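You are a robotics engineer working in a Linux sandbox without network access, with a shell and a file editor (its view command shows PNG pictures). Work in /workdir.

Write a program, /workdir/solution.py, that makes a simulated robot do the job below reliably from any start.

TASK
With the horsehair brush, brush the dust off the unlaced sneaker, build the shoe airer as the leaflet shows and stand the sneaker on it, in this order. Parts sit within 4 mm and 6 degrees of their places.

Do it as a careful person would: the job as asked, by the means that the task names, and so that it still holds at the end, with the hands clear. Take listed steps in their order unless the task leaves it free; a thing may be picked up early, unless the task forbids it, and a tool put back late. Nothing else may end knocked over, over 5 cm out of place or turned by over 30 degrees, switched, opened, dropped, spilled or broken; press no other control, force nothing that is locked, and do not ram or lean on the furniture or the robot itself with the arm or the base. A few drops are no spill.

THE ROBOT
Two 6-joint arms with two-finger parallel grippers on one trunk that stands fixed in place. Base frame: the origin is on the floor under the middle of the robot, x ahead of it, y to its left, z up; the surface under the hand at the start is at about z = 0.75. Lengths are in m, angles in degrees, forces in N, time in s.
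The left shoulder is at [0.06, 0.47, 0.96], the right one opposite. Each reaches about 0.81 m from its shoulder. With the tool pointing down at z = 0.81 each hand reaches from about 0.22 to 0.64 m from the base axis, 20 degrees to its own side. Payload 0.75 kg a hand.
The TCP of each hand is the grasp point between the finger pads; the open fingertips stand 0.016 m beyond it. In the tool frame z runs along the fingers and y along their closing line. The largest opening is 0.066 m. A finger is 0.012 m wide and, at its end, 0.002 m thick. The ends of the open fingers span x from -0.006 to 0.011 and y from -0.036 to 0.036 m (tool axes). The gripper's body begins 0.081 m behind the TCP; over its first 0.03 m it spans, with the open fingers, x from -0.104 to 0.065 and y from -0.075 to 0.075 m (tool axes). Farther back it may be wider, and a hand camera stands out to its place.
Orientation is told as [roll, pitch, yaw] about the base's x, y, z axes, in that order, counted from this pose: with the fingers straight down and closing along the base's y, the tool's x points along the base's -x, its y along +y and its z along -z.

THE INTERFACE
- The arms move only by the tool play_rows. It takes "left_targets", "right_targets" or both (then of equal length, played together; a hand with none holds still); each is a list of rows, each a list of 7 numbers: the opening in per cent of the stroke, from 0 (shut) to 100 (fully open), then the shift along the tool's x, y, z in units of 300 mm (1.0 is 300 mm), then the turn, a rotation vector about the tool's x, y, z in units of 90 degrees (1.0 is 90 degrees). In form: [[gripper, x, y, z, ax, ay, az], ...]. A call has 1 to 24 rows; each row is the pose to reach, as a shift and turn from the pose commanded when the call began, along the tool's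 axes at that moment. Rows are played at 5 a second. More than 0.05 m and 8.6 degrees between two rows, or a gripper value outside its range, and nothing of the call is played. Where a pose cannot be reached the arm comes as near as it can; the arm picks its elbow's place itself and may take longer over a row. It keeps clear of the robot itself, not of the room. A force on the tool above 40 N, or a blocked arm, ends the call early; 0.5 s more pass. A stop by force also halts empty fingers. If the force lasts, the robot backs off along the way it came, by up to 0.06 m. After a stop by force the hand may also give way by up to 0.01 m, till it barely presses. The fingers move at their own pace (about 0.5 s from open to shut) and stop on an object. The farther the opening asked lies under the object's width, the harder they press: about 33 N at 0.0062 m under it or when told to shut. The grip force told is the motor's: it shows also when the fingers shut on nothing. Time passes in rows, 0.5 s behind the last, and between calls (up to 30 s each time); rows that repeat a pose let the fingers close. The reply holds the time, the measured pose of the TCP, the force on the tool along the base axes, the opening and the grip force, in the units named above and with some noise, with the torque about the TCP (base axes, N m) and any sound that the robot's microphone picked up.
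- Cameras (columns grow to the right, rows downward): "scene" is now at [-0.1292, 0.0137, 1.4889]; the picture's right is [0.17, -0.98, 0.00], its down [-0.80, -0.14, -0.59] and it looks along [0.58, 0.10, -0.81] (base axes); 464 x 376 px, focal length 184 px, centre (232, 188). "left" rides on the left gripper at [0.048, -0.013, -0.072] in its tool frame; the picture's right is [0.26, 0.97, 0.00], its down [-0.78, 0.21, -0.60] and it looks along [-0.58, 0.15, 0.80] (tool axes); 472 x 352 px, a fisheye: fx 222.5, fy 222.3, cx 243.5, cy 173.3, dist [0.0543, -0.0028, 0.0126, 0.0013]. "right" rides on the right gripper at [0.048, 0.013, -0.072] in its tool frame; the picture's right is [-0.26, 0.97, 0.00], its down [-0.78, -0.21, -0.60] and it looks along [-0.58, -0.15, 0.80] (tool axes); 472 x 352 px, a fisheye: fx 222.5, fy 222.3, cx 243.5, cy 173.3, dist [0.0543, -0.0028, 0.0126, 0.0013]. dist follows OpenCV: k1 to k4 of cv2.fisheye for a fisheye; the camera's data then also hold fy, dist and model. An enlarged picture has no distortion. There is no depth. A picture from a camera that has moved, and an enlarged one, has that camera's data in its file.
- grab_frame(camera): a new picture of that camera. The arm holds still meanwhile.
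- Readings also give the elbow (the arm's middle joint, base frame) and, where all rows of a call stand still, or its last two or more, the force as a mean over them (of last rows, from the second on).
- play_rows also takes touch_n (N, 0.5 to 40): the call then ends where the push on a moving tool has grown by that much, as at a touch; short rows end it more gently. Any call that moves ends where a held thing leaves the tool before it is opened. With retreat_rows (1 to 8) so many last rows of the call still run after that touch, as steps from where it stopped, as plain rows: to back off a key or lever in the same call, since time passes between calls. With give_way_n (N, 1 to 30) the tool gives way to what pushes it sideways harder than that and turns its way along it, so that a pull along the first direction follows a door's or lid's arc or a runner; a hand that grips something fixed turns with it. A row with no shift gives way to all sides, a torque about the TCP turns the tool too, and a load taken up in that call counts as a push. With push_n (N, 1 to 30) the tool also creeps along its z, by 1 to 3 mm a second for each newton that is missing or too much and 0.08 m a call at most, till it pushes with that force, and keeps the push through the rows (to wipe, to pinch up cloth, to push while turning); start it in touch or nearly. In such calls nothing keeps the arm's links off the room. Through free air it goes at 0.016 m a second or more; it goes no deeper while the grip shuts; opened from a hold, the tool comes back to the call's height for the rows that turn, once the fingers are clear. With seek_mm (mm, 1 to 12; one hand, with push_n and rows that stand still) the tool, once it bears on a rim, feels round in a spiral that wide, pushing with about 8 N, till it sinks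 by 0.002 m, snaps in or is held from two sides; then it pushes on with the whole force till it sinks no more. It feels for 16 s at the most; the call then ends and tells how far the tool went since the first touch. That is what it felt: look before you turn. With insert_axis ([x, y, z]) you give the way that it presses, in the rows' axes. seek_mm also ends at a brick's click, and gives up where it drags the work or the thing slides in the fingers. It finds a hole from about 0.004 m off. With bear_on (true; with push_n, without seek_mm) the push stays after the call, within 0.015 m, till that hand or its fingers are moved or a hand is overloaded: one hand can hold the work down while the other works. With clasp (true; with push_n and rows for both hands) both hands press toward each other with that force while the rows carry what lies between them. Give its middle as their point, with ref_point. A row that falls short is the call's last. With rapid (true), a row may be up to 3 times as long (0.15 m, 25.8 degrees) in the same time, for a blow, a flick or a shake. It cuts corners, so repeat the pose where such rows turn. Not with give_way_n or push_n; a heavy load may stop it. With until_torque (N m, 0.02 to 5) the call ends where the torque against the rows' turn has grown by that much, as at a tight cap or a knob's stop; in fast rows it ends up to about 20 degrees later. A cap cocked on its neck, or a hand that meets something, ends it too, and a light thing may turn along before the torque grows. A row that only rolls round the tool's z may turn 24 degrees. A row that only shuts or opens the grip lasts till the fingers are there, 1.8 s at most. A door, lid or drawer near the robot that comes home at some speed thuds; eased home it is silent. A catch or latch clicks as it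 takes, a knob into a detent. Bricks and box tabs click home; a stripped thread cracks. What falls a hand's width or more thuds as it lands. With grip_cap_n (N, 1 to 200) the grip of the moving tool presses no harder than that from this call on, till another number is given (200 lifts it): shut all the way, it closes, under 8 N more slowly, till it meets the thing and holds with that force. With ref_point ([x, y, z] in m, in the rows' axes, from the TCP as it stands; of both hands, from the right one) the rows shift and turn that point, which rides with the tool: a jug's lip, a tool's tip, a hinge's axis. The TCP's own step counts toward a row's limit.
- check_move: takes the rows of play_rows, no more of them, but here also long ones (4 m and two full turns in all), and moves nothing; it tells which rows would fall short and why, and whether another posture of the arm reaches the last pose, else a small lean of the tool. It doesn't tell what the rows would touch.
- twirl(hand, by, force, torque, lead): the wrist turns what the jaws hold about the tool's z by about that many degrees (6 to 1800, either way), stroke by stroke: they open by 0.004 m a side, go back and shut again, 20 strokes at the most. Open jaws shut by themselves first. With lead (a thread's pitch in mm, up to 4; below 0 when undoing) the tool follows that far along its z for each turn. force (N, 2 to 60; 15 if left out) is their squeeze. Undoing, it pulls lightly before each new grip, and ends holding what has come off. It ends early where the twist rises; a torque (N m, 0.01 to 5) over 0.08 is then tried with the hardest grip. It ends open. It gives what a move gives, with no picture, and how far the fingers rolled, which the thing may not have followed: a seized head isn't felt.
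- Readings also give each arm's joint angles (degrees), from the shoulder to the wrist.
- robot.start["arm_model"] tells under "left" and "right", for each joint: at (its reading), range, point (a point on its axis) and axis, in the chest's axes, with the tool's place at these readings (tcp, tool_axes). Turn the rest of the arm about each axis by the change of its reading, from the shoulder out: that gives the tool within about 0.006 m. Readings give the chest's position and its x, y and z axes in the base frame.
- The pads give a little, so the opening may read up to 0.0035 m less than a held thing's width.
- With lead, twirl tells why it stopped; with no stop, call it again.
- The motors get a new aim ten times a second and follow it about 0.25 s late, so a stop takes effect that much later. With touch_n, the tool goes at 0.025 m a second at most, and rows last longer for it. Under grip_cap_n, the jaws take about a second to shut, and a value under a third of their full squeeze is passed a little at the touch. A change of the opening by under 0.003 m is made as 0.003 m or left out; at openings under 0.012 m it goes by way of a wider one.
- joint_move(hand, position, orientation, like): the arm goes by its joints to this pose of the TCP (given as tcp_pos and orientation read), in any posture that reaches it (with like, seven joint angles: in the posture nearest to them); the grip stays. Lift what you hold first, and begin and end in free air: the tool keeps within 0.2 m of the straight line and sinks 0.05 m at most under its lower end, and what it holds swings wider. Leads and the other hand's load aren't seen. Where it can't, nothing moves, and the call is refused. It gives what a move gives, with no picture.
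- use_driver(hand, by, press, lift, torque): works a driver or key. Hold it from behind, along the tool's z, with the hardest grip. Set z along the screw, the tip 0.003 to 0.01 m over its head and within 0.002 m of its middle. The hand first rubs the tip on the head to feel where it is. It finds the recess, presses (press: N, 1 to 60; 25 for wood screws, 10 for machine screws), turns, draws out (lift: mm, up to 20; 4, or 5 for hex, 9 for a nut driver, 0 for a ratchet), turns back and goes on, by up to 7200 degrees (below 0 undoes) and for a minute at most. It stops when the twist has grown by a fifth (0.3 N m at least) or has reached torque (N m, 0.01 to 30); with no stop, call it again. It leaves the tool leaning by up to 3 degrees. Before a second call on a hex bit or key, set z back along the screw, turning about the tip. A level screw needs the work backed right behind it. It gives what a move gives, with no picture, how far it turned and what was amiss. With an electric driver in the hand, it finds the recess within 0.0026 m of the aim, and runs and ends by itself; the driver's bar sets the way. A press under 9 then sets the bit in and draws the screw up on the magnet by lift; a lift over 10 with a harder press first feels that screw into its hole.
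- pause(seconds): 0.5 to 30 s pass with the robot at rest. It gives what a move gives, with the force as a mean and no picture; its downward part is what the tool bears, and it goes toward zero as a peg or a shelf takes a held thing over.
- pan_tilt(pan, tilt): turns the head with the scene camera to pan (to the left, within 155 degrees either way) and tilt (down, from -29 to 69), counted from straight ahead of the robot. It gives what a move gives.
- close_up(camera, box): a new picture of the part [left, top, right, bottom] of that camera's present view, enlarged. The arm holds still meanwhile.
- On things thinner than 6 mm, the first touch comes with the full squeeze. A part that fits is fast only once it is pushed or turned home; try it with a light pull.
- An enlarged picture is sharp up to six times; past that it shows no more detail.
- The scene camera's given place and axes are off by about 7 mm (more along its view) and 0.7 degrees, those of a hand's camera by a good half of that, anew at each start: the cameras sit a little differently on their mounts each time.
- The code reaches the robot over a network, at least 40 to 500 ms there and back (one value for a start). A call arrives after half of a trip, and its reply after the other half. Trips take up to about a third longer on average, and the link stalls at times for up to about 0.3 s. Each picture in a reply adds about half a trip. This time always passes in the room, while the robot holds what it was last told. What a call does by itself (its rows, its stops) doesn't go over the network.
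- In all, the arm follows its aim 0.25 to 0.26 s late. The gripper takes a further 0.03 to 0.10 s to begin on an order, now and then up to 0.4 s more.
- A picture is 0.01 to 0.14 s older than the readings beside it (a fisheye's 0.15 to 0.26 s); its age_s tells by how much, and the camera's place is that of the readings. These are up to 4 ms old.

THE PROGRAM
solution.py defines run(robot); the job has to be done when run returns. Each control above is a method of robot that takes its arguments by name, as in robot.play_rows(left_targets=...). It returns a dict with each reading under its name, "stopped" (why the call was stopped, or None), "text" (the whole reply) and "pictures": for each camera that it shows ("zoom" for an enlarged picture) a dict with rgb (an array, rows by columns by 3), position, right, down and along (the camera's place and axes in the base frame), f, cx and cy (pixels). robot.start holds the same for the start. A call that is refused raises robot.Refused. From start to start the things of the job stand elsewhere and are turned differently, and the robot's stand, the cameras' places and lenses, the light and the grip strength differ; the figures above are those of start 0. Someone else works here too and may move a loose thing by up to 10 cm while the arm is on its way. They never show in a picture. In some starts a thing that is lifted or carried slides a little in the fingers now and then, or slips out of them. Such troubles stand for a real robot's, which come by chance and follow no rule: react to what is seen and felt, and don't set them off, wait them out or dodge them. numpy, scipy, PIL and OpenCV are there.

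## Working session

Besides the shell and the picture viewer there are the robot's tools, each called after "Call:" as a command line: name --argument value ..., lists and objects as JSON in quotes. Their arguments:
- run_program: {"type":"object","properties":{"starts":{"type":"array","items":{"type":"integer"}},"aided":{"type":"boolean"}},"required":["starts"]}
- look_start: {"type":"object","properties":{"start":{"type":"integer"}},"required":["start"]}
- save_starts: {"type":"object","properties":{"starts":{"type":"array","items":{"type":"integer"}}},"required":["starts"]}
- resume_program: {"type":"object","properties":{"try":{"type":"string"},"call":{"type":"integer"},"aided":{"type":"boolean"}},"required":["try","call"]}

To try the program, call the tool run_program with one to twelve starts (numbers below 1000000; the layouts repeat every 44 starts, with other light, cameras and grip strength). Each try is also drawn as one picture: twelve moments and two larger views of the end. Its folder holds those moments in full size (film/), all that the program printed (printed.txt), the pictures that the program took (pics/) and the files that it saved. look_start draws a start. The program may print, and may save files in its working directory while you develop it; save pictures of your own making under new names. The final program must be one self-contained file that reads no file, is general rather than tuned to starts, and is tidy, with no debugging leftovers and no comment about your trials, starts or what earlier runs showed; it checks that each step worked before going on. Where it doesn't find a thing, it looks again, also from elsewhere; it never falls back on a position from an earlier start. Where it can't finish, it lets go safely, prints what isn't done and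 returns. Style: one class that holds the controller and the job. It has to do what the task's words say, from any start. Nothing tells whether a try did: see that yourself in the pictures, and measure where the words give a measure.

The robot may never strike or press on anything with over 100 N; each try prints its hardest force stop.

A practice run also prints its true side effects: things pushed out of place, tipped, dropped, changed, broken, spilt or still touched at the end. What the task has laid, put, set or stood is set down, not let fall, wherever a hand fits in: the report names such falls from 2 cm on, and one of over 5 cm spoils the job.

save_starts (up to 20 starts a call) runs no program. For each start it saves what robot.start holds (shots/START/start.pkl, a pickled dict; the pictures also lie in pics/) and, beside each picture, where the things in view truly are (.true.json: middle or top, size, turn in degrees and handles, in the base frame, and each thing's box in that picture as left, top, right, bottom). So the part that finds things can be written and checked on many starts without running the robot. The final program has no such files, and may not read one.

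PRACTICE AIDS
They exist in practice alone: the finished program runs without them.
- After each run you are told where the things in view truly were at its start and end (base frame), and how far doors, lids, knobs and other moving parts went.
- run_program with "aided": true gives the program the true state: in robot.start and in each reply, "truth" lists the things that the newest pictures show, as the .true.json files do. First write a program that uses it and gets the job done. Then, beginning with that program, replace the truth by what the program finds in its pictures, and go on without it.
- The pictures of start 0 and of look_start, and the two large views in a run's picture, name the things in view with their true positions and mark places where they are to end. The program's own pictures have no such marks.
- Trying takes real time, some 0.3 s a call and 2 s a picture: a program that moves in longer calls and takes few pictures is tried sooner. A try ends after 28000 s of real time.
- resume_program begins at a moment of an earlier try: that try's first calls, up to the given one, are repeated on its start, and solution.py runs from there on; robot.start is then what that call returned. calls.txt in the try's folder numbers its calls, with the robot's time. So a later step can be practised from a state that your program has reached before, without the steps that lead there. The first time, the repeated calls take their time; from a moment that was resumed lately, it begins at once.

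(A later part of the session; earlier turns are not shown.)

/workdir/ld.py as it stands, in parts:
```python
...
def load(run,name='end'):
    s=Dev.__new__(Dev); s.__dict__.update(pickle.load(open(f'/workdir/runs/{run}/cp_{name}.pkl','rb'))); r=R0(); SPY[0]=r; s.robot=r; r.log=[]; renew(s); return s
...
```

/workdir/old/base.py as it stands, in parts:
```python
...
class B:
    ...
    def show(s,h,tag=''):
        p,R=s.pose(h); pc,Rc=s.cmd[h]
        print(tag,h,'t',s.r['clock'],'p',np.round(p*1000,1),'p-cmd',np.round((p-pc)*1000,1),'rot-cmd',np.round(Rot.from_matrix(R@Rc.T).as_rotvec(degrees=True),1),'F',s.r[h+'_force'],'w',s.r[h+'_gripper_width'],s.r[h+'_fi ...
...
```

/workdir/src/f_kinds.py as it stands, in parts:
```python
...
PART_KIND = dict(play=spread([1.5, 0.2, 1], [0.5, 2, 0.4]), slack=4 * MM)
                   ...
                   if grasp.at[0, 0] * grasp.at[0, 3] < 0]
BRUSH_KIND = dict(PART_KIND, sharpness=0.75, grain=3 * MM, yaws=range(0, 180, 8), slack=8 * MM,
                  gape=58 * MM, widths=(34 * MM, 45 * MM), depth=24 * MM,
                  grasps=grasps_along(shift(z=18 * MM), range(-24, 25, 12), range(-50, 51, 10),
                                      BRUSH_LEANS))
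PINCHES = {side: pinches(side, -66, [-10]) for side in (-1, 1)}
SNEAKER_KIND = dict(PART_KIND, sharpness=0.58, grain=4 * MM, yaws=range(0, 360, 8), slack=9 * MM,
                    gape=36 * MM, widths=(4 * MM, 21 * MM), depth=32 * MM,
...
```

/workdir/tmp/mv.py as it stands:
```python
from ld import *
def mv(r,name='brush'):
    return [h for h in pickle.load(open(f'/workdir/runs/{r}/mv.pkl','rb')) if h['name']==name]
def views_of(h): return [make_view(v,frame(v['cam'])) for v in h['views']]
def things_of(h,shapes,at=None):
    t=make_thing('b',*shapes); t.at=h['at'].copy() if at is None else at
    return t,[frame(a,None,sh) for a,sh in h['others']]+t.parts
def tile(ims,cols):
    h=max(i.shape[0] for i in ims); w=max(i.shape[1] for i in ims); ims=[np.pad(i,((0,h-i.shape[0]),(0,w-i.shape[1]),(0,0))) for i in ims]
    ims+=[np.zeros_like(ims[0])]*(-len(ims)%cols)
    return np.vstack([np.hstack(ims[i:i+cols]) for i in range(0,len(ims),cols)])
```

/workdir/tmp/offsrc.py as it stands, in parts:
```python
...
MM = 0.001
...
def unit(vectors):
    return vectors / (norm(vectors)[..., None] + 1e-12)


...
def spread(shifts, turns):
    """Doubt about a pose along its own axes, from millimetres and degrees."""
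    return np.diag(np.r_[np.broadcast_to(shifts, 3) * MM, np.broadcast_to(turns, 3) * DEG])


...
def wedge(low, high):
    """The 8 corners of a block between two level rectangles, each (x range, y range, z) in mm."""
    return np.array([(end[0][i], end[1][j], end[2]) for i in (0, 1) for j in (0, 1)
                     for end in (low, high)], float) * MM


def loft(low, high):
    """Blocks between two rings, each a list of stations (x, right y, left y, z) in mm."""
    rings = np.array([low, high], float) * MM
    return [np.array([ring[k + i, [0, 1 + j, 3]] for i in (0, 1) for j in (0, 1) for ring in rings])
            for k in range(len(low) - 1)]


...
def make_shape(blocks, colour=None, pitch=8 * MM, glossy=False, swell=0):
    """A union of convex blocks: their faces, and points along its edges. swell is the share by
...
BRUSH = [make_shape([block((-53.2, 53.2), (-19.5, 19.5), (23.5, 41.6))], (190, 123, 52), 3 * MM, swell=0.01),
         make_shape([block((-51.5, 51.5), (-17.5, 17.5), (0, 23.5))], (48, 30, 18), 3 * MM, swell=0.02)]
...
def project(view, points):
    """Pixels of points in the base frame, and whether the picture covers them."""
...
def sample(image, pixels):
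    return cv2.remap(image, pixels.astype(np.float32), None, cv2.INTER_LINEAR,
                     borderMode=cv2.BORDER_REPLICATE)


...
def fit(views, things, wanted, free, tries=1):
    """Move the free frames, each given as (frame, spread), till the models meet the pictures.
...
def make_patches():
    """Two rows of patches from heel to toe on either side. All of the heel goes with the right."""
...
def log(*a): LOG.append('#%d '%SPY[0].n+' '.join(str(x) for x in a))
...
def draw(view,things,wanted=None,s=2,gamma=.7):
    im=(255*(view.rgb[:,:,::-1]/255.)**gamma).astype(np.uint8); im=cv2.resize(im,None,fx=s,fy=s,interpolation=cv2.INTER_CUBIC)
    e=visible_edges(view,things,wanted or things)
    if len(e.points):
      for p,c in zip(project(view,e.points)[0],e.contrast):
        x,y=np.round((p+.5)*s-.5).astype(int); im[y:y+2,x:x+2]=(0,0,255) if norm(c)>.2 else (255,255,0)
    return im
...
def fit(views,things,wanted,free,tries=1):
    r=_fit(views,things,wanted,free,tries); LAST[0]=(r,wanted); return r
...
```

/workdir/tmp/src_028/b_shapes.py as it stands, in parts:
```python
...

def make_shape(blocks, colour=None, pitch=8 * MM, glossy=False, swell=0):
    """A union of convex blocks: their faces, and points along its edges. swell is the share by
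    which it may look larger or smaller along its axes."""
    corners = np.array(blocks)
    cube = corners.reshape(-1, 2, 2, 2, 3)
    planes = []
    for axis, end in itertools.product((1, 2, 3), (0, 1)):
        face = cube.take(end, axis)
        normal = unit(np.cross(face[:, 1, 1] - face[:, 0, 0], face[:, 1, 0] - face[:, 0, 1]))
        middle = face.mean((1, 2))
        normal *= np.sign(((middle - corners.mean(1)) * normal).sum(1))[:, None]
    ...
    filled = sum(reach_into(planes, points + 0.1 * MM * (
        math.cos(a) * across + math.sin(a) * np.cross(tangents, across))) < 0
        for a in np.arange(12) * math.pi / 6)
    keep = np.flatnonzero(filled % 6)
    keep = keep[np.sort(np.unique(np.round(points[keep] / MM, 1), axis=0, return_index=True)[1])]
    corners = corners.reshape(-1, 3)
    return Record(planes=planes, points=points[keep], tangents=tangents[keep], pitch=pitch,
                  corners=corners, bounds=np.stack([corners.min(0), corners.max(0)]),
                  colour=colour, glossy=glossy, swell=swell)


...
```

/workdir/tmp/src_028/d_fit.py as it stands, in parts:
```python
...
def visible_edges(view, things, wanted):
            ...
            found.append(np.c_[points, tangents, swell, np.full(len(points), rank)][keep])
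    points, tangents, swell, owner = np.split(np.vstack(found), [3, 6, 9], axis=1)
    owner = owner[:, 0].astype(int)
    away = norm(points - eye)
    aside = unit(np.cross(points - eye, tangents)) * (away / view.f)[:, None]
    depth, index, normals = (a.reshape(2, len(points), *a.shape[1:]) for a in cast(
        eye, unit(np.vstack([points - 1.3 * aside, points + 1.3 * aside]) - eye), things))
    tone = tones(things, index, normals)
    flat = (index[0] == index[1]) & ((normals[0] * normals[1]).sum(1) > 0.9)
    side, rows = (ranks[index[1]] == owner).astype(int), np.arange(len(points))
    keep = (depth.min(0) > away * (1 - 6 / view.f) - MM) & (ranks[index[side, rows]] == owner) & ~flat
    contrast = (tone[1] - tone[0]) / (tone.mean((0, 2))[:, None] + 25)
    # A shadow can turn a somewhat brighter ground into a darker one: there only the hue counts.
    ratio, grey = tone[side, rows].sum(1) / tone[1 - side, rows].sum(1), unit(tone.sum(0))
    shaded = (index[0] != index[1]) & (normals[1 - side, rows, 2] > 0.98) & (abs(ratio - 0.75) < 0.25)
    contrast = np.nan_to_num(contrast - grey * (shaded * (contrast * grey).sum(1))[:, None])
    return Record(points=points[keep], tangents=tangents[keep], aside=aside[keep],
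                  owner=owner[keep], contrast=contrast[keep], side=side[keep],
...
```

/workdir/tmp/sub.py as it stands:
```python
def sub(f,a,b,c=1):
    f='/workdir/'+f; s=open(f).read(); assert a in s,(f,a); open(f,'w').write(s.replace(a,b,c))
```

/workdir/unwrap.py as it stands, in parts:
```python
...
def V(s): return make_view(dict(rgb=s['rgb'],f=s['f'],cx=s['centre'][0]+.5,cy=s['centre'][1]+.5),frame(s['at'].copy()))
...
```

View /workdir/tmp/a.png

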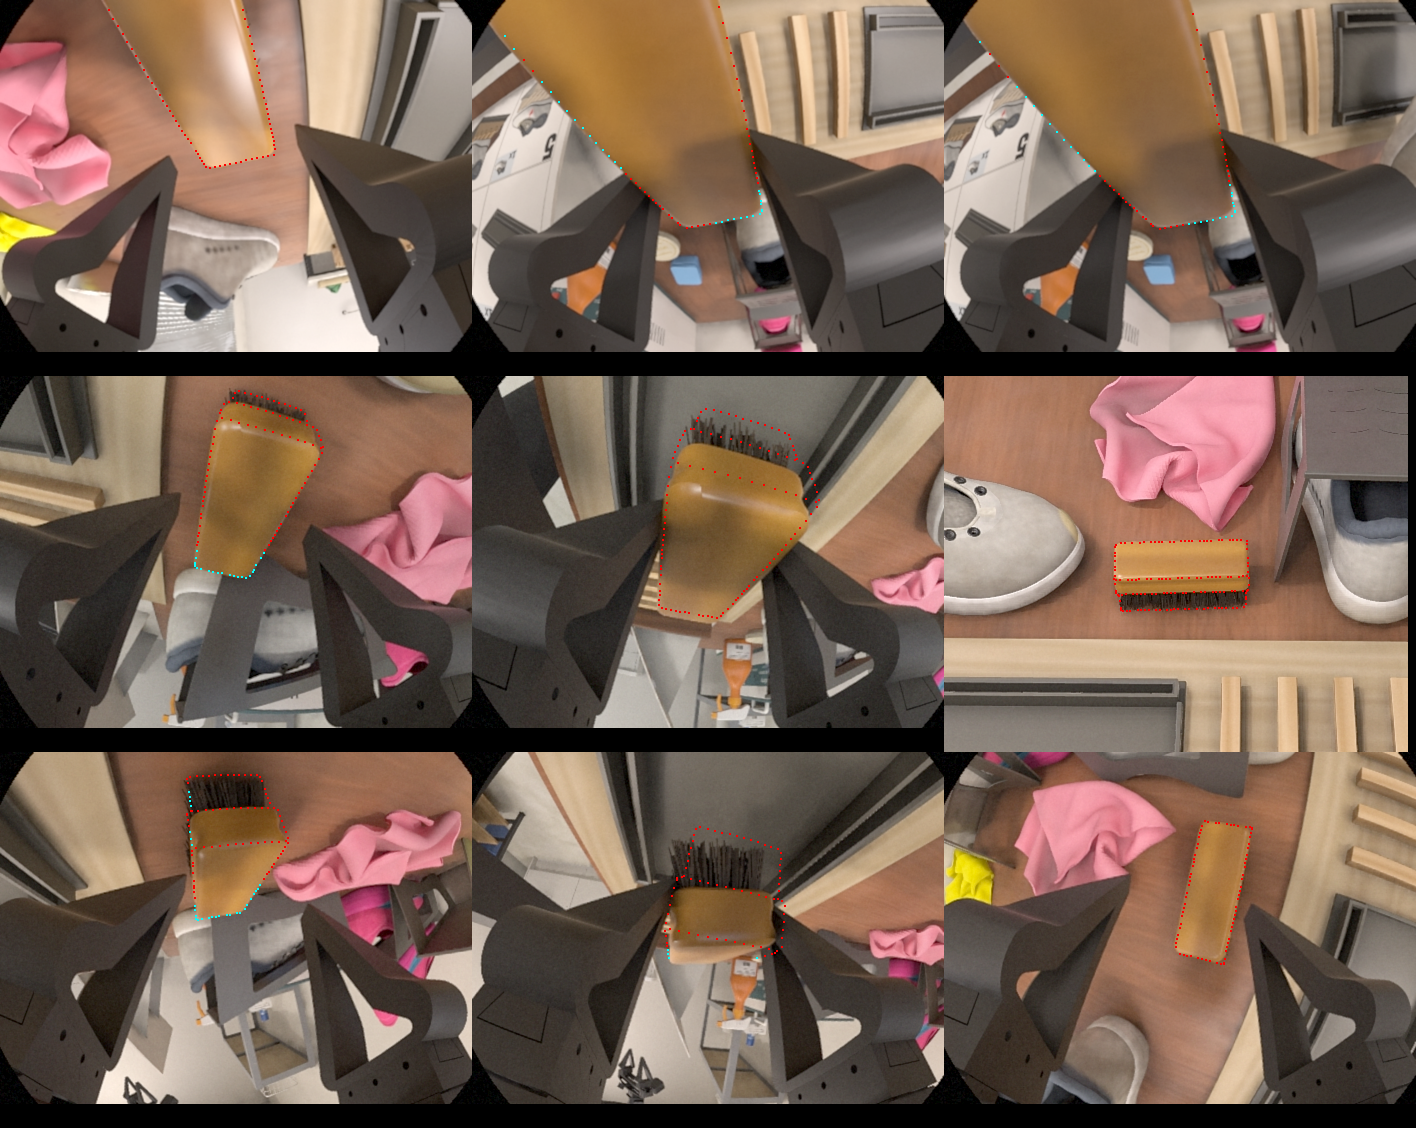

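```bash
cd /workdir; cat > tmp/bs.py <<'E'
from mv import *
def brush_shapes(L=53.2,W=19.5,z0=23.5,z1=41.6,c=2.6,k=3.5,cb=2.0,bl=51.5,bw=17.5,bz=0,fl=0):
    def ring(z,i): 
        l,w=L-i,W-i; kk=max(k-i*.6,1)
        return [(-l,kk-w,w-kk,z),(kk-l,-w,w,z),(l-kk,-w,w,z),(l,kk-w,w-kk,z)]
    R=[ring(z0,cb),ring(z0+cb,0),ring(z1-c,0),ring(z1,c)]
    blocks=sum((loft(a,b) for a,b in zip(R,R[1:])),[])
    return [make_shape(blocks,(190,123,52),3*MM,swell=.01),make_shape([wedge(((-bl,bl),(-bw,bw),bz),((fl-bl,bl-fl),(fl-bw,bw-fl),z0))],(48,30,18),3*MM,swell=.02)]
D=[]
for r,ns in ((133,(36,39,41,46,254,460,485,491,496)),(179,None),(187,(38,40,47,50,56,72,82,88,94,101,196,202,218,252,372)),(193,(39,41,48,51,70,73,75,92,100,103,124,131))):
    H=mv(f'028_start{r}')
    for h in (H if ns else H[:4]+H[-2:]):
        if not ns or h['n'] in ns: h['r']=r; h['V']=views_of(h); D.append(h)
def score(shapes,wide=False,show=False,keep=False):
    out=[]; ims=[]
    for h in D:
        t,th=things_of(h,shapes)
        if wide: fit(h['V'],th,t.parts,[(t,spread(3,[7,4,3]))],96)
        r=fit(h['V'],th,t.parts,[(t,spread(1,1))],1)
        if keep: h['at']=t.at
        out.append((r.met.sum()/max(r.count.sum(),20),r.support,r.met[0]/max(r.count[0],1),r.met[1]/max(r.count[1],1)))
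        if show: ims.append(draw(h['V'][0],th,t.parts,s=1))
    if show: cv2.imwrite('tmp/a.png',tile(ims[show[0]:show[1]],4))
    return np.array(out)
if __name__=='__main__':
    t0=time.time(); a=score(BRUSH); b=score(BRUSH,True); c=score(brush_shapes(),True,(15,31),True); print(time.time()-t0)
    for h,x,y,z in zip(D,a,b,c): print(h['r'],h['n'],h['held'],x[:2],y[:2],z)
    print(a.mean(0),b.mean(0),c.mean(0))
    pickle.dump([h['at'] for h in D],open('tmp/bs_at.pkl','wb'))
E
./py tmp/bs.py
```

```text
20.725168228149414
133 36 [] [0.93 0.92] [0.93 0.93] [0.74 0.73 0.8  0.47]
133 39 [] [0.92 0.88] [0.92 0.88] [1. 1. 1. 0.]
133 41 [] [0.74 0.8 ] [0.76 0.82] [0.84 0.86 0.84 0.  ]
133 46 ['right'] [0.9  0.94] [0.88 0.91] [0.95 0.98 0.95 0.  ]
133 254 ['right'] [0.85 0.85] [0.85 0.85] [0.71 0.67 0.71 0.  ]
133 460 ['right'] [0.82 0.82] [0.8 0.8] [0.82 0.75 0.82 0.  ]
133 485 ['right'] [0.69 0.37] [0.72 0.7 ] [0.54 0.29 0.46 0.76]
133 491 ['right'] [0.66 0.47] [0.66 0.47] [0.51 0.19 0.41 0.78]
133 496 [] [0.87 0.88] [0.88 0.89] [0.63 0.63 0.52 0.92]
179 36 [] [0.79 0.68] [0.8  0.68] [0.65 0.65 0.73 0.4 ]
179 39 [] [0.8  0.73] [0.8  0.78] [0.95 0.94 0.95 1.  ]
179 41 [] [0.61 0.45] [0.61 0.45] [0.73 0.57 0.72 1.  ]
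179 46 ['right'] [0.61 0.41] [0.63 0.44] [0.51 0.29 0.56 0.32]
179 490 ['right'] [0.59 0.49] [0.61 0.54] [0.57 0.42 0.57 0.58]
179 526 ['right'] [0.18 0.09] [0.31 0.22] [0.27 0.24 0.23 0.42]
187 38 [] [0.9  0.67] [0.93 0.81] [0.9  0.64 0.92 0.  ]
187 40 [] [0.7  0.56] [0.7  0.55] [0.7  0.51 0.74 0.53]
187 47 ['left'] [0.4  0.11] [0.68 0.6 ] [0.52 0.35 0.56 0.42]
187 50 ['left'] [0.58 0.49] [0.57 0.48] [0.5  0.48 0.51 0.5 ]
187 56 ['left'] [0.66 0.52] [0.66 0.52] [0.58 0.46 0.59 0.55]
187 72 [] [0.89 0.81] [0.9  0.85] [0.64 0.54 0.57 0.81]
187 82 ['left'] [0.71 0.66] [0.71 0.6 ] [0.47 0.48 0.45 0.56]
187 88 ['left'] [0.69 0.51] [0.76 0.35] [0.56 0.27 0.53 0.67]
187 94 [] [0.86 0.82] [0.87 0.83] [0.87 0.69 0.87 0.87]
187 101 ['right'] [0.56 0.57] [0.54 0.53] [0.49 0.54 0.48 0.53]
187 196 ['right'] [0.58 0.46] [0.59 0.52] [0.48 0.41 0.52 0.39]
187 202 ['right'] [0.73 0.64] [0.74 0.63] [0.6  0.38 0.67 0.42]
187 218 [] [0.88 0.69] [0.91 0.76] [0.5  0.46 0.52 0.47]
187 252 ['right'] [0.58 0.49] [0.59 0.49] [0.54 0.48 0.56 0.5 ]
187 372 ['right'] [0.59 0.58] [0.58 0.55] [0.56 0.6  0.57 0.55]
193 39 [] [1. 1.] [1. 1.] [1. 1. 1. 0.]
193 41 [] [0.68 0.6 ] [0.65 0.62] [0.57 0.57 0.54 0.68]
193 48 ['left'] [0.37 0.29] [0.64 0.48] [0.59 0.44 0.63 0.51]
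193 51 ['left'] [0.33 0.24] [0.6  0.55] [0.45 0.4  0.46 0.4 ]
193 70 [] [0.89 0.86] [0.93 0.93] [0.79 0.78 0.79 0.77]
193 73 [] [0.87 0.78] [0.91 0.88] [0.96 0.93 0.96 0.  ]
193 75 [] [0.86 0.79] [0.87 0.81] [0.94 0.93 0.94 0.  ]
193 92 [] [0.92 0.88] [0.92 0.88] [0.99 0.99 0.99 0.  ]
193 100 ['left'] [0.42 0.15] [0.66 0.49] [0.62 0.52 0.6  0.75]
193 103 ['left'] [0.42 0.13] [0.73 0.42] [0.55 0.45 0.54 0.62]
193 124 [] [0.83 0.79] [0.84 0.81] [0.83 0.65 0.84 0.8 ]
193 131 ['right'] [0.7 0.6] [0.7 0.6] [0.54 0.5  0.57 0.48]
[0.7  0.61 0.73 0.38] [0.75 0.66 0.77 0.45] [0.67 0.59 0.67 0.46]
```

View /workdir/tmp/a.png

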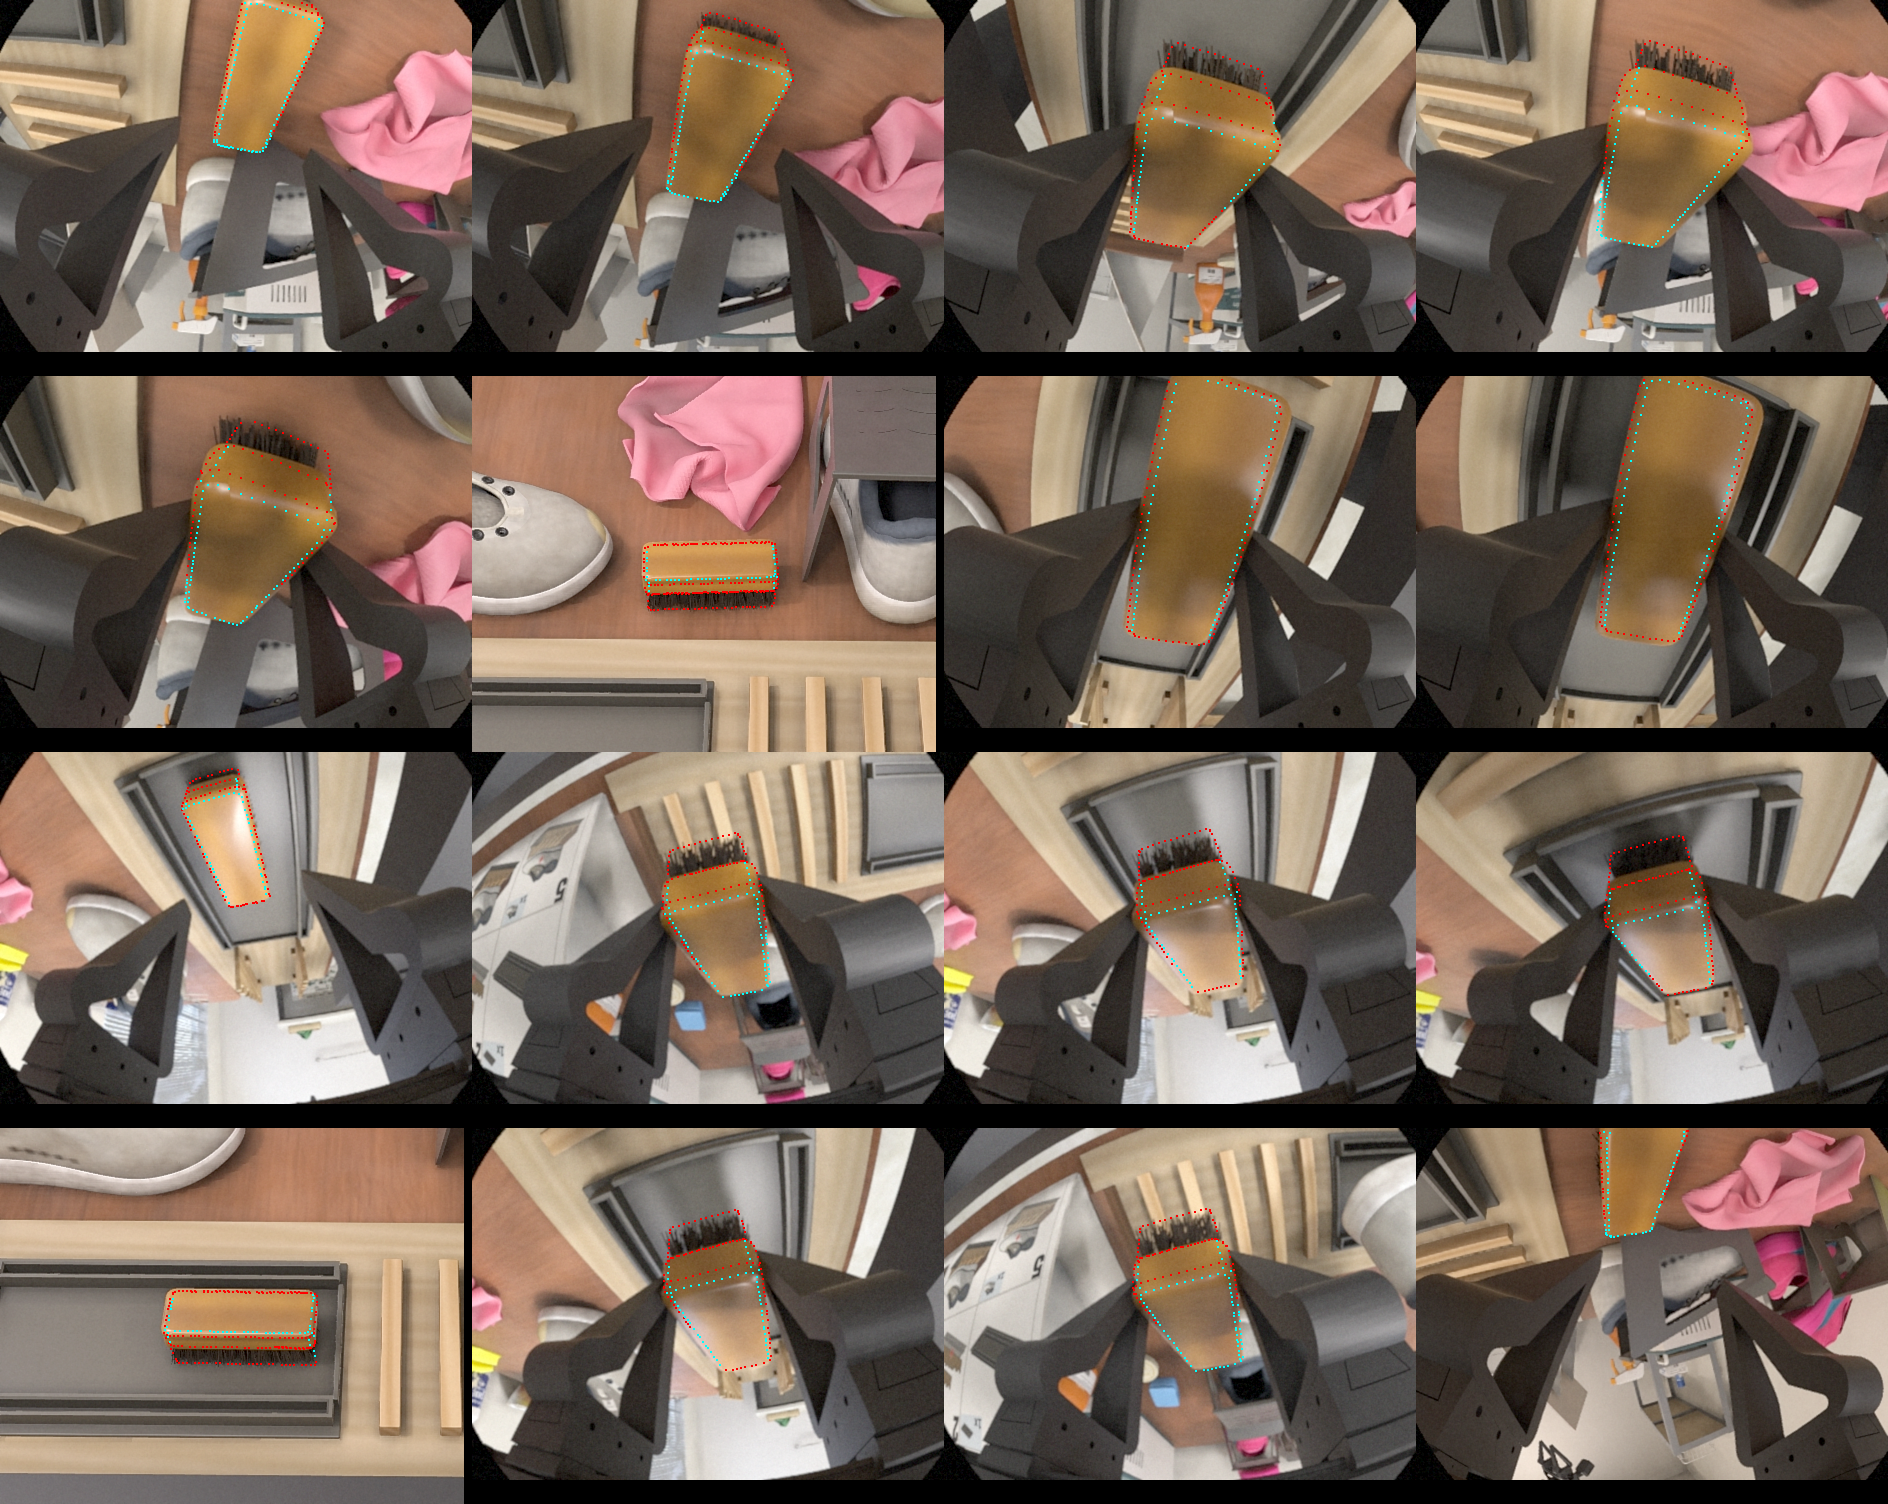

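```bash
cd /workdir; cat > /tmp/e.py <<'E'
from sub import sub
sub('src/b_shapes.py','''def make_shape(blocks, colour=None, pitch=8 * MM, glossy=False, swell=0):
    """A union of convex blocks: their faces, and points along its edges. swell is the share by
    which it may look larger or smaller along its axes."""''','''def make_shape(blocks, colour=None, pitch=8 * MM, swell=0, glossy=False, rounded=False):
    """A union of convex blocks: their faces, and points along its edges. swell is the share by
    which it may look larger or smaller along its axes. If it is rounded only its outline shows."""''')
sub('src/b_shapes.py','colour=colour, glossy=glossy, swell=swell)','colour=colour, swell=swell, glossy=glossy, rounded=rounded)')
sub('src/d_fit.py','''    flat = (index[0] == index[1]) & ((normals[0] * normals[1]).sum(1) > 0.9)
''','''    rounded = np.array([thing.shape.rounded for thing in wanted], bool)[owner]
    flat = (index[0] == index[1]) & (rounded | ((normals[0] * normals[1]).sum(1) > 0.9))
''')
E
PYTHONPATH=tmp python3 /tmp/e.py
cat > tmp/bs2.py <<'E'
from bs import *
import bs
for h,at in zip(D,pickle.load(open('tmp/bs_at.pkl','rb'))):
    h['at']=at
    for a,sh in h['others']: sh.rounded=False
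D[:]=[h for h in D if h['n']!=526]
def box(L=53.2,W=19.5,z0=23.5,z1=41.6,ti=0,bi=0,bl=51.5,bw=17.5,bz=0,fl=0):
    return [make_shape([wedge(((bi-L,L-bi),(bi-W,W-bi),z0),((ti-L,L-ti),(ti-W,W-ti),z1))],(190,123,52),3*MM,swell=.01,rounded=True),make_shape([wedge(((-bl,bl),(-bw,bw),bz),((fl-bl,bl-fl),(fl-bw,bw-fl),z0))],(48,30,18),3*MM,swell=.02,rounded=True)]
def cham(**k):
    s=brush_shapes(**k)
    for x in s: x.rounded=True
    return s
if __name__=='__main__':
  for name,sh in (('old',BRUSH),('box',box()),('box t1.5',box(ti=1.5)),('cham',cham()),('cham2',cham(L=54,W=20.2,z1=42.2,c=3,k=4.5))):
    a=score(sh,True); print(name,a.mean(0),np.percentile(a[:,:2],10,axis=0),flush=True)
E
./py tmp/bs2.py
```

```text
old [0.75 0.66 0.78 0.45] [0.58 0.45]
box [0.75 0.67 0.79 0.44] [0.57 0.49]
box t1.5 [0.72 0.66 0.75 0.46] [0.56 0.45]
cham [0.74 0.67 0.77 0.44] [0.56 0.44]
cham2 [0.76 0.67 0.8  0.44] [0.59 0.46]
```

```bash
cd /workdir; cat > /tmp/e.py <<'E'
from sub import sub
sub('src/b_shapes.py','''def make_shape(blocks, colour=None, pitch=8 * MM, swell=0, glossy=False, rounded=False):
    """A union of convex blocks: their faces, and points along its edges. swell is the share by
    which it may look larger or smaller along its axes. If it is rounded only its outline shows."""''','''def make_shape(blocks, colour=None, pitch=8 * MM, glossy=False, swell=0):
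    """A union of convex blocks: their faces, and points along its edges. swell is the share by
    which it may look larger or smaller along its axes."""''')
sub('src/b_shapes.py','colour=colour, swell=swell, glossy=glossy, rounded=rounded)','colour=colour, glossy=glossy, swell=swell)')
sub('src/d_fit.py','''    rounded = np.array([thing.shape.rounded for thing in wanted], bool)[owner]
    flat = (index[0] == index[1]) & (rounded | ((normals[0] * normals[1]).sum(1) > 0.9))
''','''    flat = (index[0] == index[1]) & ((normals[0] * normals[1]).sum(1) > 0.9)
''')
sub('src/f_kinds.py','''BRUSH_KIND = dict(PART_KIND, sharpness=0.75, grain=3 * MM, yaws=range(0, 180, 8), slack=8 * MM,
                  gape=58 * MM, widths=(34 * MM, 45 * MM), depth=24 * MM,
''','''BRUSH_KIND = dict(sharpness=0.72, grain=3 * MM, yaws=range(0, 180, 8), slack=8 * MM,
                  gape=58 * MM, widths=(34 * MM, 45 * MM), depth=24 * MM,
                  play=spread([1.5, 0.6, 1], [2.5, 2, 1]),
''')
sub('src/f_kinds.py','SNEAKER_KIND = dict(PART_KIND, sharpness','SNEAKER_KIND = dict(sharpness')
E
PYTHONPATH=tmp python3 /tmp/e.py; cat tmp/pre_h.py; cat tmp/cells.py; cat tmp/uw.py
```

```text
HV=[]
_wl=Dev.watch_load; _hue=Dev.hue; _rub=Dev.rub
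def wl(s,arm,place=None):
    v=_wl(s,arm,place); s._v=v; return v
def hue(s,p):
    h=_hue(s,p); v=s._v; HV.append(dict(kind='hue',n=s.robot.n,patch=s.patches.index(p),rgb=v.rgb.astype(np.uint8),f=v.f,centre=v.centre,at=inverse(world(s.sneaker))@world(v.camera),world=world(s.sneaker),hold=s.arms[0].hold.at,tool=s.arms[0].tool.at,g=s.sneaker.at)); return h
def rub(s,p,b,d):
    R=s.arms[1]; e=dict(kind='rub',n=s.robot.n,patch=s.patches.index(p),brush=b,depth=d,hold=R.hold.at.copy(),g=s.brush.at,world=world(s.sneaker),errors=R.errors.copy()); HV.append(e); _rub(s,p,b,d); e['hold2']=R.hold.at.copy(); e['n2']=s.robot.n
Dev.watch_load=wl; Dev.hue=hue; Dev.rub=rub
cv2.imwrite=lambda *a:0
from unwrap import *
U,Vv=np.meshgrid(np.linspace(-1.5,24.5,1820),np.linspace(3,-0.0,300))
X=upper_at(U,Vv); N=unit(np.cross(upper_at(U+.3,Vv)-upper_at(U-.3,Vv),upper_at(U,np.minimum(Vv+.1,3))-upper_at(U,np.maximum(Vv-.1,0))))
dis=cv2.DISOpticalFlow_create(2); dis.setFinestScale(0); dis.setPatchSize(24)
def change(a,b):
    va,vb=V(a),V(b); P,m=surface(va); ga,gb=[np.log(cv2.GaussianBlur(x.rgb,(0,0),1.3)+5) for x in (va,vb)]
    pts=P[m>0][::50]; A=cv2.estimateAffine2D(project(va,pts)[0].astype(np.float32),project(vb,pts)[0].astype(np.float32))[0]
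    H=np.vstack([A,[0,0,1]]).astype(np.float32)
    try: H=cv2.findTransformECC(va.rgb.mean(2),vb.rgb.mean(2),H,cv2.MOTION_HOMOGRAPHY,(3,50,1e-5),cv2.erode(surface(vb)[1],np.ones((3,3))),3)[1]
    except cv2.error: pass
    gb=cv2.warpPerspective(gb,H,m.shape[::-1],flags=cv2.INTER_LINEAR|cv2.WARP_INVERSE_MAP); D=gb-ga; D=D[...,2]-D[...,0]
    px=project(va,X)[0]; eye=unit(va.camera.at[:3,3]-X); face=(eye*N).sum(2)
    seen=(norm(sample(P,px)-X)<.008)&(sample(np.minimum(va.rgb.mean(2),np.exp(gb).mean(2)),px)>80)&(face>.35)
    return sample(D,px),seen
out=[]
for run in sys.argv[1:]:
    HV=pickle.load(open(f'/workdir/runs/{run}/hv.pkl','rb'))
    for i,e in enumerate(HV):
        if e['kind']=='rub' and 'hold2' in e and i+1<len(HV) and HV[i+1]['kind']=='hue':
            D,seen=change(HV[i-1],HV[i+1]); out.append((run,e['patch'],e['depth'],D.astype(np.float16),seen))
pickle.dump(out,open('/workdir/tmp/cells.pkl','wb'))
# unwrapped per-rub changes: rows=patches
from unwrap import *
def unwrapped(a,b,U,Vv):
    va,vb=V(a),V(b); P,m=surface(va); ga,gb=[np.log(cv2.GaussianBlur(x.rgb,(0,0),1.2)+5) for x in (va,vb)]
    pts=P[m>0][::50]; A=cv2.estimateAffine2D(project(va,pts)[0].astype(np.float32),project(vb,pts)[0].astype(np.float32))[0]
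    H=np.vstack([A,[0,0,1]]).astype(np.float32)
    try: H=cv2.findTransformECC(va.rgb.mean(2),vb.rgb.mean(2),H,cv2.MOTION_HOMOGRAPHY,(3,50,1e-5),cv2.erode(surface(vb)[1],np.ones((3,3))),3)[1]
    except cv2.error: pass
    D=cv2.warpPerspective(gb,H,m.shape[::-1],flags=cv2.INTER_LINEAR|cv2.WARP_INVERSE_MAP)-ga; D=D[...,2]-D[...,0]
    X=upper_at(U,Vv); px=project(va,X)[0]; seen=norm(sample(P,px)-X)<.008
    return sample(D,px),seen&(sample(va.rgb.mean(2),px)>70)
U,Vv=np.meshgrid(np.linspace(-3,25,700),np.linspace(3,0,90))
if __name__=='__main__':
  HV=pickle.load(open(f'/workdir/runs/{sys.argv[1]}/hv.pkl','rb')); rows=[]; ps=make_patches()
  for k in range(16):
    h=[e for e in HV if e['kind']=='hue' and e['patch']==k]
    if len(h)<2: continue
    D,seen=unwrapped(h[0],h[-1],U,Vv); im=cv2.applyColorMap(np.clip(80+D*4000,0,255).astype(np.uint8),cv2.COLORMAP_JET); im[~seen]=40
    X=upper_at(U,Vv); d=norm(X[:,:,None]-ps[k].points).min(2); im[(d<.0012)]=255
    for u in range(-3,26): im[::3,min(int((u+3)*25),699)]=0
    im[[30,60],::3]=0; cv2.putText(im,str(k),(2,14),0,.5,(255,255,255),1); rows.append(im)
  tile(rows,2)
```

```bash
cd /workdir; cat unwrap.py | head -30; cat > tmp/hq.py <<'E'
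from unwrap import *
ps=make_patches()
def hues(e,patch):
    view=V(e)
    colours = np.log(cv2.GaussianBlur(view.rgb, (0, 0), 1.5) + 1)
    hues, square = colours[..., 2] - colours[..., 0], np.ones((7, 7))
    steep = cv2.morphologyEx(np.dstack([hues, colours[..., 1] / 4]), cv2.MORPH_GRADIENT, square)
    hues[(steep.max(2) > 0.07) | (view.rgb.mean(2) < 70)] = np.nan
    return sample(hues, project(view, patch.spots)[0])
for run in sys.argv[1:]:
    HV=pickle.load(open(f'/workdir/runs/{run}/hv.pkl','rb')); print(run)
    for i,e in enumerate(HV):
        if e['kind']=='rub' and 'hold2' in e and i+1<len(HV) and HV[i+1]['kind']=='hue':
            a,b=HV[i-1],HV[i+1]; row=[]
            for k,p in enumerate(ps):
                if unit(a['at'][:3,3]-p.spots[4,4])@p.axes[:,2]>.72:
                    c=hues(b,p)-hues(a,p); c=c[np.isfinite(c)]
                    row.append('%d:%s(%d)'%(k,'%.0f'%(np.median(c)*1000) if len(c)>5 else '-',len(c)))
            print(e['patch'],int(e['depth']*1000),' '.join(row))
E
./py tmp/hq.py 028_start133 028_start179
```

```text
from dev import *
import os
def V(s): return make_view(dict(rgb=s['rgb'],f=s['f'],cx=s['centre'][0]+.5,cy=s['centre'][1]+.5),frame(s['at'].copy()))
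K=make_thing('sneaker',*SNEAKER)
def surface(v):
    h,w=v.rgb.shape[:2]; yy,xx=np.mgrid[:h:2,:w:2]; d=unit(np.c_[(np.c_[xx.ravel(),yy.ravel()]-v.centre)/v.focal,np.ones(xx.size)])@v.camera.at[:3,:3].T
    dep,idx,_=cast(v.camera.at[:3,3],d,K.parts); P=v.camera.at[:3,3]+d*np.where(idx>=0,dep,0)[:,None]
    return cv2.resize(P.reshape(*xx.shape,3).astype(np.float32),(w,h),interpolation=cv2.INTER_NEAREST),cv2.resize((idx>=0).reshape(xx.shape).astype(np.uint8),(w,h),interpolation=cv2.INTER_NEAREST)
def diff(a,b,gain=2500,grid=True):
    va,vb=V(a),V(b); P,m=surface(va); ga,gb=[np.log(cv2.GaussianBlur(x.rgb,(0,0),1.2)+5) for x in (va,vb)]
    pts=P[m>0][::50]; A=cv2.estimateAffine2D(project(va,pts)[0].astype(np.float32),project(vb,pts)[0].astype(np.float32))[0]
    H=np.vstack([A,[0,0,1]]).astype(np.float32)
    try: H=cv2.findTransformECC(va.rgb.mean(2),vb.rgb.mean(2),H,cv2.MOTION_HOMOGRAPHY,(3,100,1e-6),cv2.erode(surface(vb)[1],np.ones((3,3))),3)[1]
    except cv2.error: print('ecc failed')
    D=cv2.warpPerspective(gb,H,m.shape[::-1],flags=cv2.INTER_LINEAR|cv2.WARP_INVERSE_MAP)-ga; D=D[...,2]; D-=np.median(D[m>0])
    im=cv2.applyColorMap(np.clip(128+D*gain,0,255).astype(np.uint8),cv2.COLORMAP_JET); src=(255*(va.rgb[:,:,::-1]/255)**.8).astype(np.uint8); im[(m==0)|(va.rgb.mean(2)<70)]=src[(m==0)|(va.rgb.mean(2)<70)]
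    if grid:
        for ax,step in ((0,.045),(2,.025)):
            q=np.floor(P[...,ax]/step); e=((np.roll(q,1,0)!=q)|(np.roll(q,1,1)!=q))&(m>0); src[e]=(0,0,255) if ax==0 else (255,0,0)
    return im,src
if __name__=='__main__':
    d=sys.argv[1] if len(sys.argv)>1 else os.popen('./last').read().strip(); PH=pickle.load(open(d+'/ph.pkl','rb'))
    r=[diff(PH[k],PH[k+1]) for k in range(0,len(PH)-1,2)]
    tile([x[0] for x in r]+([x[1] for x in r] if len(r)<5 else []),min(len(r),4))
028_start133
0 7 0:12(64) 1:15(63)
0 9 1:28(63)
0 11 1:-0(63)
1 7 3:14(63)
1 9 3:13(63)
1 11 3:0(63)
2 7 3:1(62) 5:29(37) 7:0(42) 12:-0(61) 13:1(62)
2 9 5:1(36) 7:0(43) 12:1(61) 13:1(62)
3 7 5:-0(35) 7:51(42) 12:11(59) 13:1(62) 14:-0(64)
3 9 5:0(35) 7:-0(42) 12:7(59) 13:0(62) 14:1(64)
3 11 5:0(35) 7:-0(42) 12:15(60) 13:-0(62) 14:-0(64)
4 7 5:-1(34) 7:-1(42) 9:50(64) 12:-1(59) 13:-0(63) 14:-0(64)
4 9 5:1(33) 7:-0(43) 9:-0(64) 12:1(59) 13:0(63) 14:1(64)
5 7 12:-1(55) 13:40(61) 14:0(64) 15:1(64)
5 9 12:-0(55) 13:1(61) 14:0(64) 15:-1(64)
6 7 10:-4(60) 11:-1(52) 13:-1(61) 14:-1(64) 15:38(64)
6 9 11:-2(48) 13:0(61) 14:2(64) 15:-1(64)
7 7 10:26(64) 11:1(51) 12:-0(60) 13:0(63) 14:0(64) 15:0(64)
7 9 10:0(64) 11:0(52) 12:0(60) 13:-0(63) 14:0(64) 15:-1(64)
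8 7 10:-1(64) 11:20(62) 13:1(60) 14:1(64) 15:-0(64)
8 9 10:-0(64) 11:-0(61) 13:-1(61) 14:-0(64) 15:-0(64)
9 7 25:-0(52) 26:1(62) 27:0(64)
9 9 25:0(51) 26:-0(62) 27:-0(64)
10 7 16:-0(64) 17:-0(21) 19:15(55) 20:-1(47) 21:0(64) 22:-0(61) 24:5(62) 25:-0(59) 26:0(64)
10 9 16:-0(64) 17:-0(20) 19:18(54) 20:-0(48) 21:-0(64) 22:1(61) 24:-0(62) 25:0(59) 26:0(64)
10 11 16:0(64) 17:1(21) 19:-0(53) 20:1(48) 21:-0(64) 22:-1(60) 24:5(62) 25:0(59) 26:-0(64)
11 7 16:0(64) 17:0(14) 19:-1(56) 21:4(64) 22:-0(63) 23:-0(29) 24:0(61) 25:0(60) 26:0(64) 27:-0(64)
11 9 16:-1(64) 17:-1(15) 19:0(56) 21:26(64) 22:-0(63) 23:0(28) 24:-0(61) 25:-0(60) 26:0(64) 27:-0(64)
11 11 16:-0(64) 17:0(15) 19:-0(56) 21:0(64) 22:0(64) 23:-0(28) 24:1(61) 25:0(60) 26:0(64) 27:1(64)
12 7 22:-1(62) 23:3(31) 24:30(52) 25:20(56) 26:12(64) 27:1(64)
12 9 22:4(62) 23:-2(31) 24:-0(55) 25:-0(57) 26:-0(64) 27:-0(64)
13 7 11:-6(55) 13:-1(60) 14:-1(64) 15:-1(64)
13 9 11:-9(43) 13:-2(61) 14:-1(64) 15:-0(64)
14 7 15:-0(64) 23:3(29) 25:-0(43) 26:-1(63) 27:-0(64)
14 9 15:-1(64) 23:-0(38) 25:1(44) 26:4(63) 27:0(64)
15 7 11:-2(64) 15:-0(64) 23:-2(34) 27:1(64)
15 9 11:0(63) 15:1(64) 23:2(34) 27:0(64)
15 11 11:-0(59) 15:-0(64) 23:-2(30) 27:-0(64)
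15 13 11:-1(56) 15:0(64) 23:-2(29) 27:-0(64)
028_start179
0 7 1:42(63)
0 9 1:-1(63)
1 7 3:15(63)
1 9 3:14(63)
1 11 3:-0(63)
2 7 3:-2(62) 5:28(36) 7:3(43)
2 7 3:-1(62) 5:0(35) 7:-4(42)
3 7 4:0(64) 5:0(42) 7:43(50) 8:-0(47) 9:-0(64) 12:7(64) 13:-1(64)
3 9 4:0(64) 5:-1(42) 7:1(50) 8:-2(44) 9:0(64) 12:3(64) 13:-1(64)
4 7 5:0(34) 7:1(42) 12:-1(59) 13:-1(62) 14:0(64)
4 9 5:0(34) 7:1(43) 12:2(59) 13:-0(62) 14:0(64)
4 11 5:-1(34) 7:2(42) 12:0(59) 13:1(62) 14:-1(64)
5 7 5:-1(33) 7:-3(43) 12:21(59) 13:39(63) 14:10(64)
5 9 5:0(33) 7:0(43) 12:0(59) 13:-2(62) 14:-1(64)
6 7 5:-0(22) 12:-0(58) 13:-1(61) 14:-1(64) 15:7(64)
6 9 5:-0(23) 7:1(42) 12:0(58) 13:-6(62) 14:-1(64) 15:7(64)
6 11 5:0(25) 7:-1(44) 12:-3(58) 13:-3(60) 14:-3(64) 15:16(64)
6 13 5:1(23) 12:-0(58) 13:2(60) 14:14(64) 15:0(64)
7 7 5:3(26) 7:5(45) 12:4(59) 13:0(62) 14:1(64) 15:1(64)
7 9 5:1(27) 7:3(45) 12:0(59) 13:-3(62) 14:-4(64) 15:-8(64)
8 7 10:-0(63) 11:-2(49) 12:-2(60) 13:-0(63) 14:-0(64) 15:1(64)
8 9 10:-1(63) 11:2(48) 12:1(59) 13:1(63) 14:-0(64) 15:-0(64)
8 11 10:1(63) 11:-3(47) 12:-2(59) 13:-1(63) 14:0(64) 15:2(64)
8 13 10:-1(63) 11:2(47) 12:0(60) 13:0(63) 14:1(64) 15:-0(64)
```

```bash
cd /workdir; sed -n '150,200p' runs/028_start133/calls.txt | cut -c1-110; grep -c . runs/028_start133/calls.txt; ls runs/028_start133/pics | wc -l; grep -E "CHECKPOINT|CLEAN|PICK|RELEASED" runs/028_start133/dev.txt | cut -c1-60,100-160 | head -70
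```

```text
150 409.9 s play_rows
151 415.5 s play_rows
152 421.1 s play_rows
153 426.5 s play_rows
154 431.7 s play_rows
155 432.0 s grab_frame
156 432.6 s close_up
157 438.4 s play_rows
158 444.3 s play_rows
159 449.9 s play_rows
160 455.5 s play_rows
161 461.1 s play_rows
162 466.4 s play_rows
163 466.7 s grab_frame
164 467.4 s close_up
165 473.1 s play_rows
166 479.3 s play_rows
167 484.9 s play_rows
168 490.5 s play_rows
169 496.1 s play_rows
170 501.3 s play_rows
171 501.6 s grab_frame
172 502.3 s close_up
173 506.8 s play_rows
174 507.8 s play_rows
175 508.1 s close_up
176 514.0 s play_rows
177 519.8 s play_rows
178 525.4 s play_rows
179 529.8 s play_rows
180 535.1 s play_rows
181 535.4 s grab_frame
182 536.1 s close_up
183 542.0 s play_rows
184 547.8 s play_rows
185 553.4 s play_rows
186 557.8 s play_rows
187 563.1 s play_rows
188 563.4 s grab_frame
189 564.0 s close_up
190 568.9 s play_rows
191 569.8 s play_rows
192 570.1 s close_up
193 574.6 s play_rows
194 580.5 s play_rows
195 586.2 s play_rows
196 591.8 s play_rows
197 593.4 s play_rows
198 597.7 s play_rows
199 598.0 s grab_frame
200 598.6 s close_up
743
572
#0 CHECKPOINT prepare
#35 CHECKPOINT brush_sneaker
#36 PICK brush right cost 2.0 grasp [ 30.   0.  38.   0. -20
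#47 PICK sneaker left cost 37.3 grasp [-78.  36.  78.   8.  
#66 RELEASED sneaker off [ 1.  -1.7  0.   0.   0.  -1.2] mis-76 t0) err(2.5 -0.4 -1.5) t=150
#66 PICK sneaker left cost 13.3 grasp [-65.  35.  79.   9.  
#107 CLEAN 0 gain 0.025 [10. 15. -0.] t=263
#128 CLEAN 1 gain 0.031 [24.  6.  0.] t=331
#145 CLEAN 2 gain 0.022 [22.  0.] t=392
#172 CLEAN 3 gain 0.040 [23. 13.  3.] t=501
#189 CLEAN 4 gain 0.021 [21.  0.] t=563
#208 CLEAN 5 gain 0.014 [14. -0.] t=626
#223 CLEAN 6 gain 0.030 [30. -0.] t=672
#240 CLEAN 7 gain 0.021 [21. -0.] t=725
#255 CLEAN 8 gain 0.008 [ 26. -18.] t=776
#269 CHECKPOINT side-1
#279 RELEASED sneaker off [ 2.1 -0.9  0.   0.   0.  -0.2] miy-75 t0) err(2.5 -0.3 -1.5) t=840
#280 PICK sneaker left cost 15.4 grasp [-65. -35.  79.  -9. 
#318 CLEAN 9 gain 0.037 [38. -1.] t=966
#354 CLEAN 10 gain 0.025 [ 6. 18.  0.] t=1115
#381 CLEAN 11 gain 0.042 [16. 27. -0.] t=1218
#400 CLEAN 12 gain 0.017 [17.  0.] t=1286
#417 CLEAN 13 gain 0.032 [36. -4.] t=1349
#434 CLEAN 14 gain 0.021 [20.  1.] t=1398
#461 CLEAN 15 gain -0.004 [ 0.  6. -5. -6.] t=1477
#472 CHECKPOINT side1
#482 RELEASED sneaker off [-0.1  1.5  0.   0.   0.  -1. ] miy-91 t0) err(1.7 0.1 -1.5) t=1554
#482 CHECKPOINT return_brush
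#496 RELEASED brush off [ 0.9  0.9  0.   0.  -0.  -0.4] misp-91 t0) err(-0.4 -0.4 -0.1) t=1579
#496 CHECKPOINT build_airer
#498 PICK side left cost 1.0 grasp [ -0.  -4.  52.   0.   0.
#518 RELEASED side off [0.9 0.3 0.  0.  0.  0.1] misplaced [(0.9 0.0 0.9) t=1625
#519 PICK side left cost 0.8 grasp [ -0.  -4.  52.   0.   0.
#539 RELEASED side off [ 0.4 -0.6  0.   0.   0.   0.1] mispl t0) err(0.4 0.7 0.9) t=1666
#540 PICK heel stop right cost 17.4 grasp [-25.   0.  39.   
#560 RELEASED heel stop off [ 1.   0.6  0.   0.   0.  -0.2] y-90 t0) err(-0.1 0.4 -0.6) t=1712
#560 PICK heel stop left cost 0.9 grasp [ 4.  0. 38.  0.  0.
#580 RELEASED heel stop off [-0.5  0.4  0.   0.   0.  -0.1]  y-90 t0) err(1.0 0.3 -0.8) t=1748
#581 PICK slat left cost 8.9 grasp [-9.  0. 21.  0.  0.  0.]
#602 RELEASED slat off [1.2 0.1 0.  0.  0.  0. ] misplaced [(-0.5 -0.0 -0.2) t=1789
#603 PICK slat right cost 5.6 grasp [ -5.   0.  24.   0. -30
#616 CHECKPOINT t1
#629 RELEASED slat off [-0.3  0.3  0.   0.   0.   0. ] misplt0) err(-0.3 0.2 -1.1) t=1843
#642 PICK slat left cost 1.3 grasp [ 4.  0. 21.  0.  0.  0.]
#662 RELEASED slat off [-0.4 -0.3  0.   0.   0.   0. ] mispl0) err(-0.3 -0.3 -0.1) t=1888
#663 PICK slat right cost 5.5 grasp [-12.   0.  23.   0. -10
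#683 RELEASED slat off [ 1.2  0.1  0.   0.   0.  -0.2] misplt0) err(-0.9 0.1 -1.1) t=1928
#684 PICK slat right cost 2.0 grasp [ 4.  0. 21.  0.  0.  0.
#704 RELEASED slat off [-0.1  0.5  0.   0.   0.  -0.2] misplt0) err(-0.4 -0.6 -1.0) t=1966
#705 PICK slat right cost 2.7 grasp [ 4.  0. 21.  0.  0.  0.
#725 RELEASED slat off [ 0.1  0.5  0.   0.   0.  -0.2] mispl t0) err(-0.3 -0.6 -0.9) t=2002
#725 CHECKPOINT stand_sneaker
#726 PICK sneaker left cost 8.7 grasp [-78.  36.  78.   8.  
#743 RELEASED sneaker off [ 4.5  3.   0.  -0.  -0.  -0.7] mi91 t8) err(0.3 -1.1 -2.8) t=2057
#743 CHECKPOINT end
```

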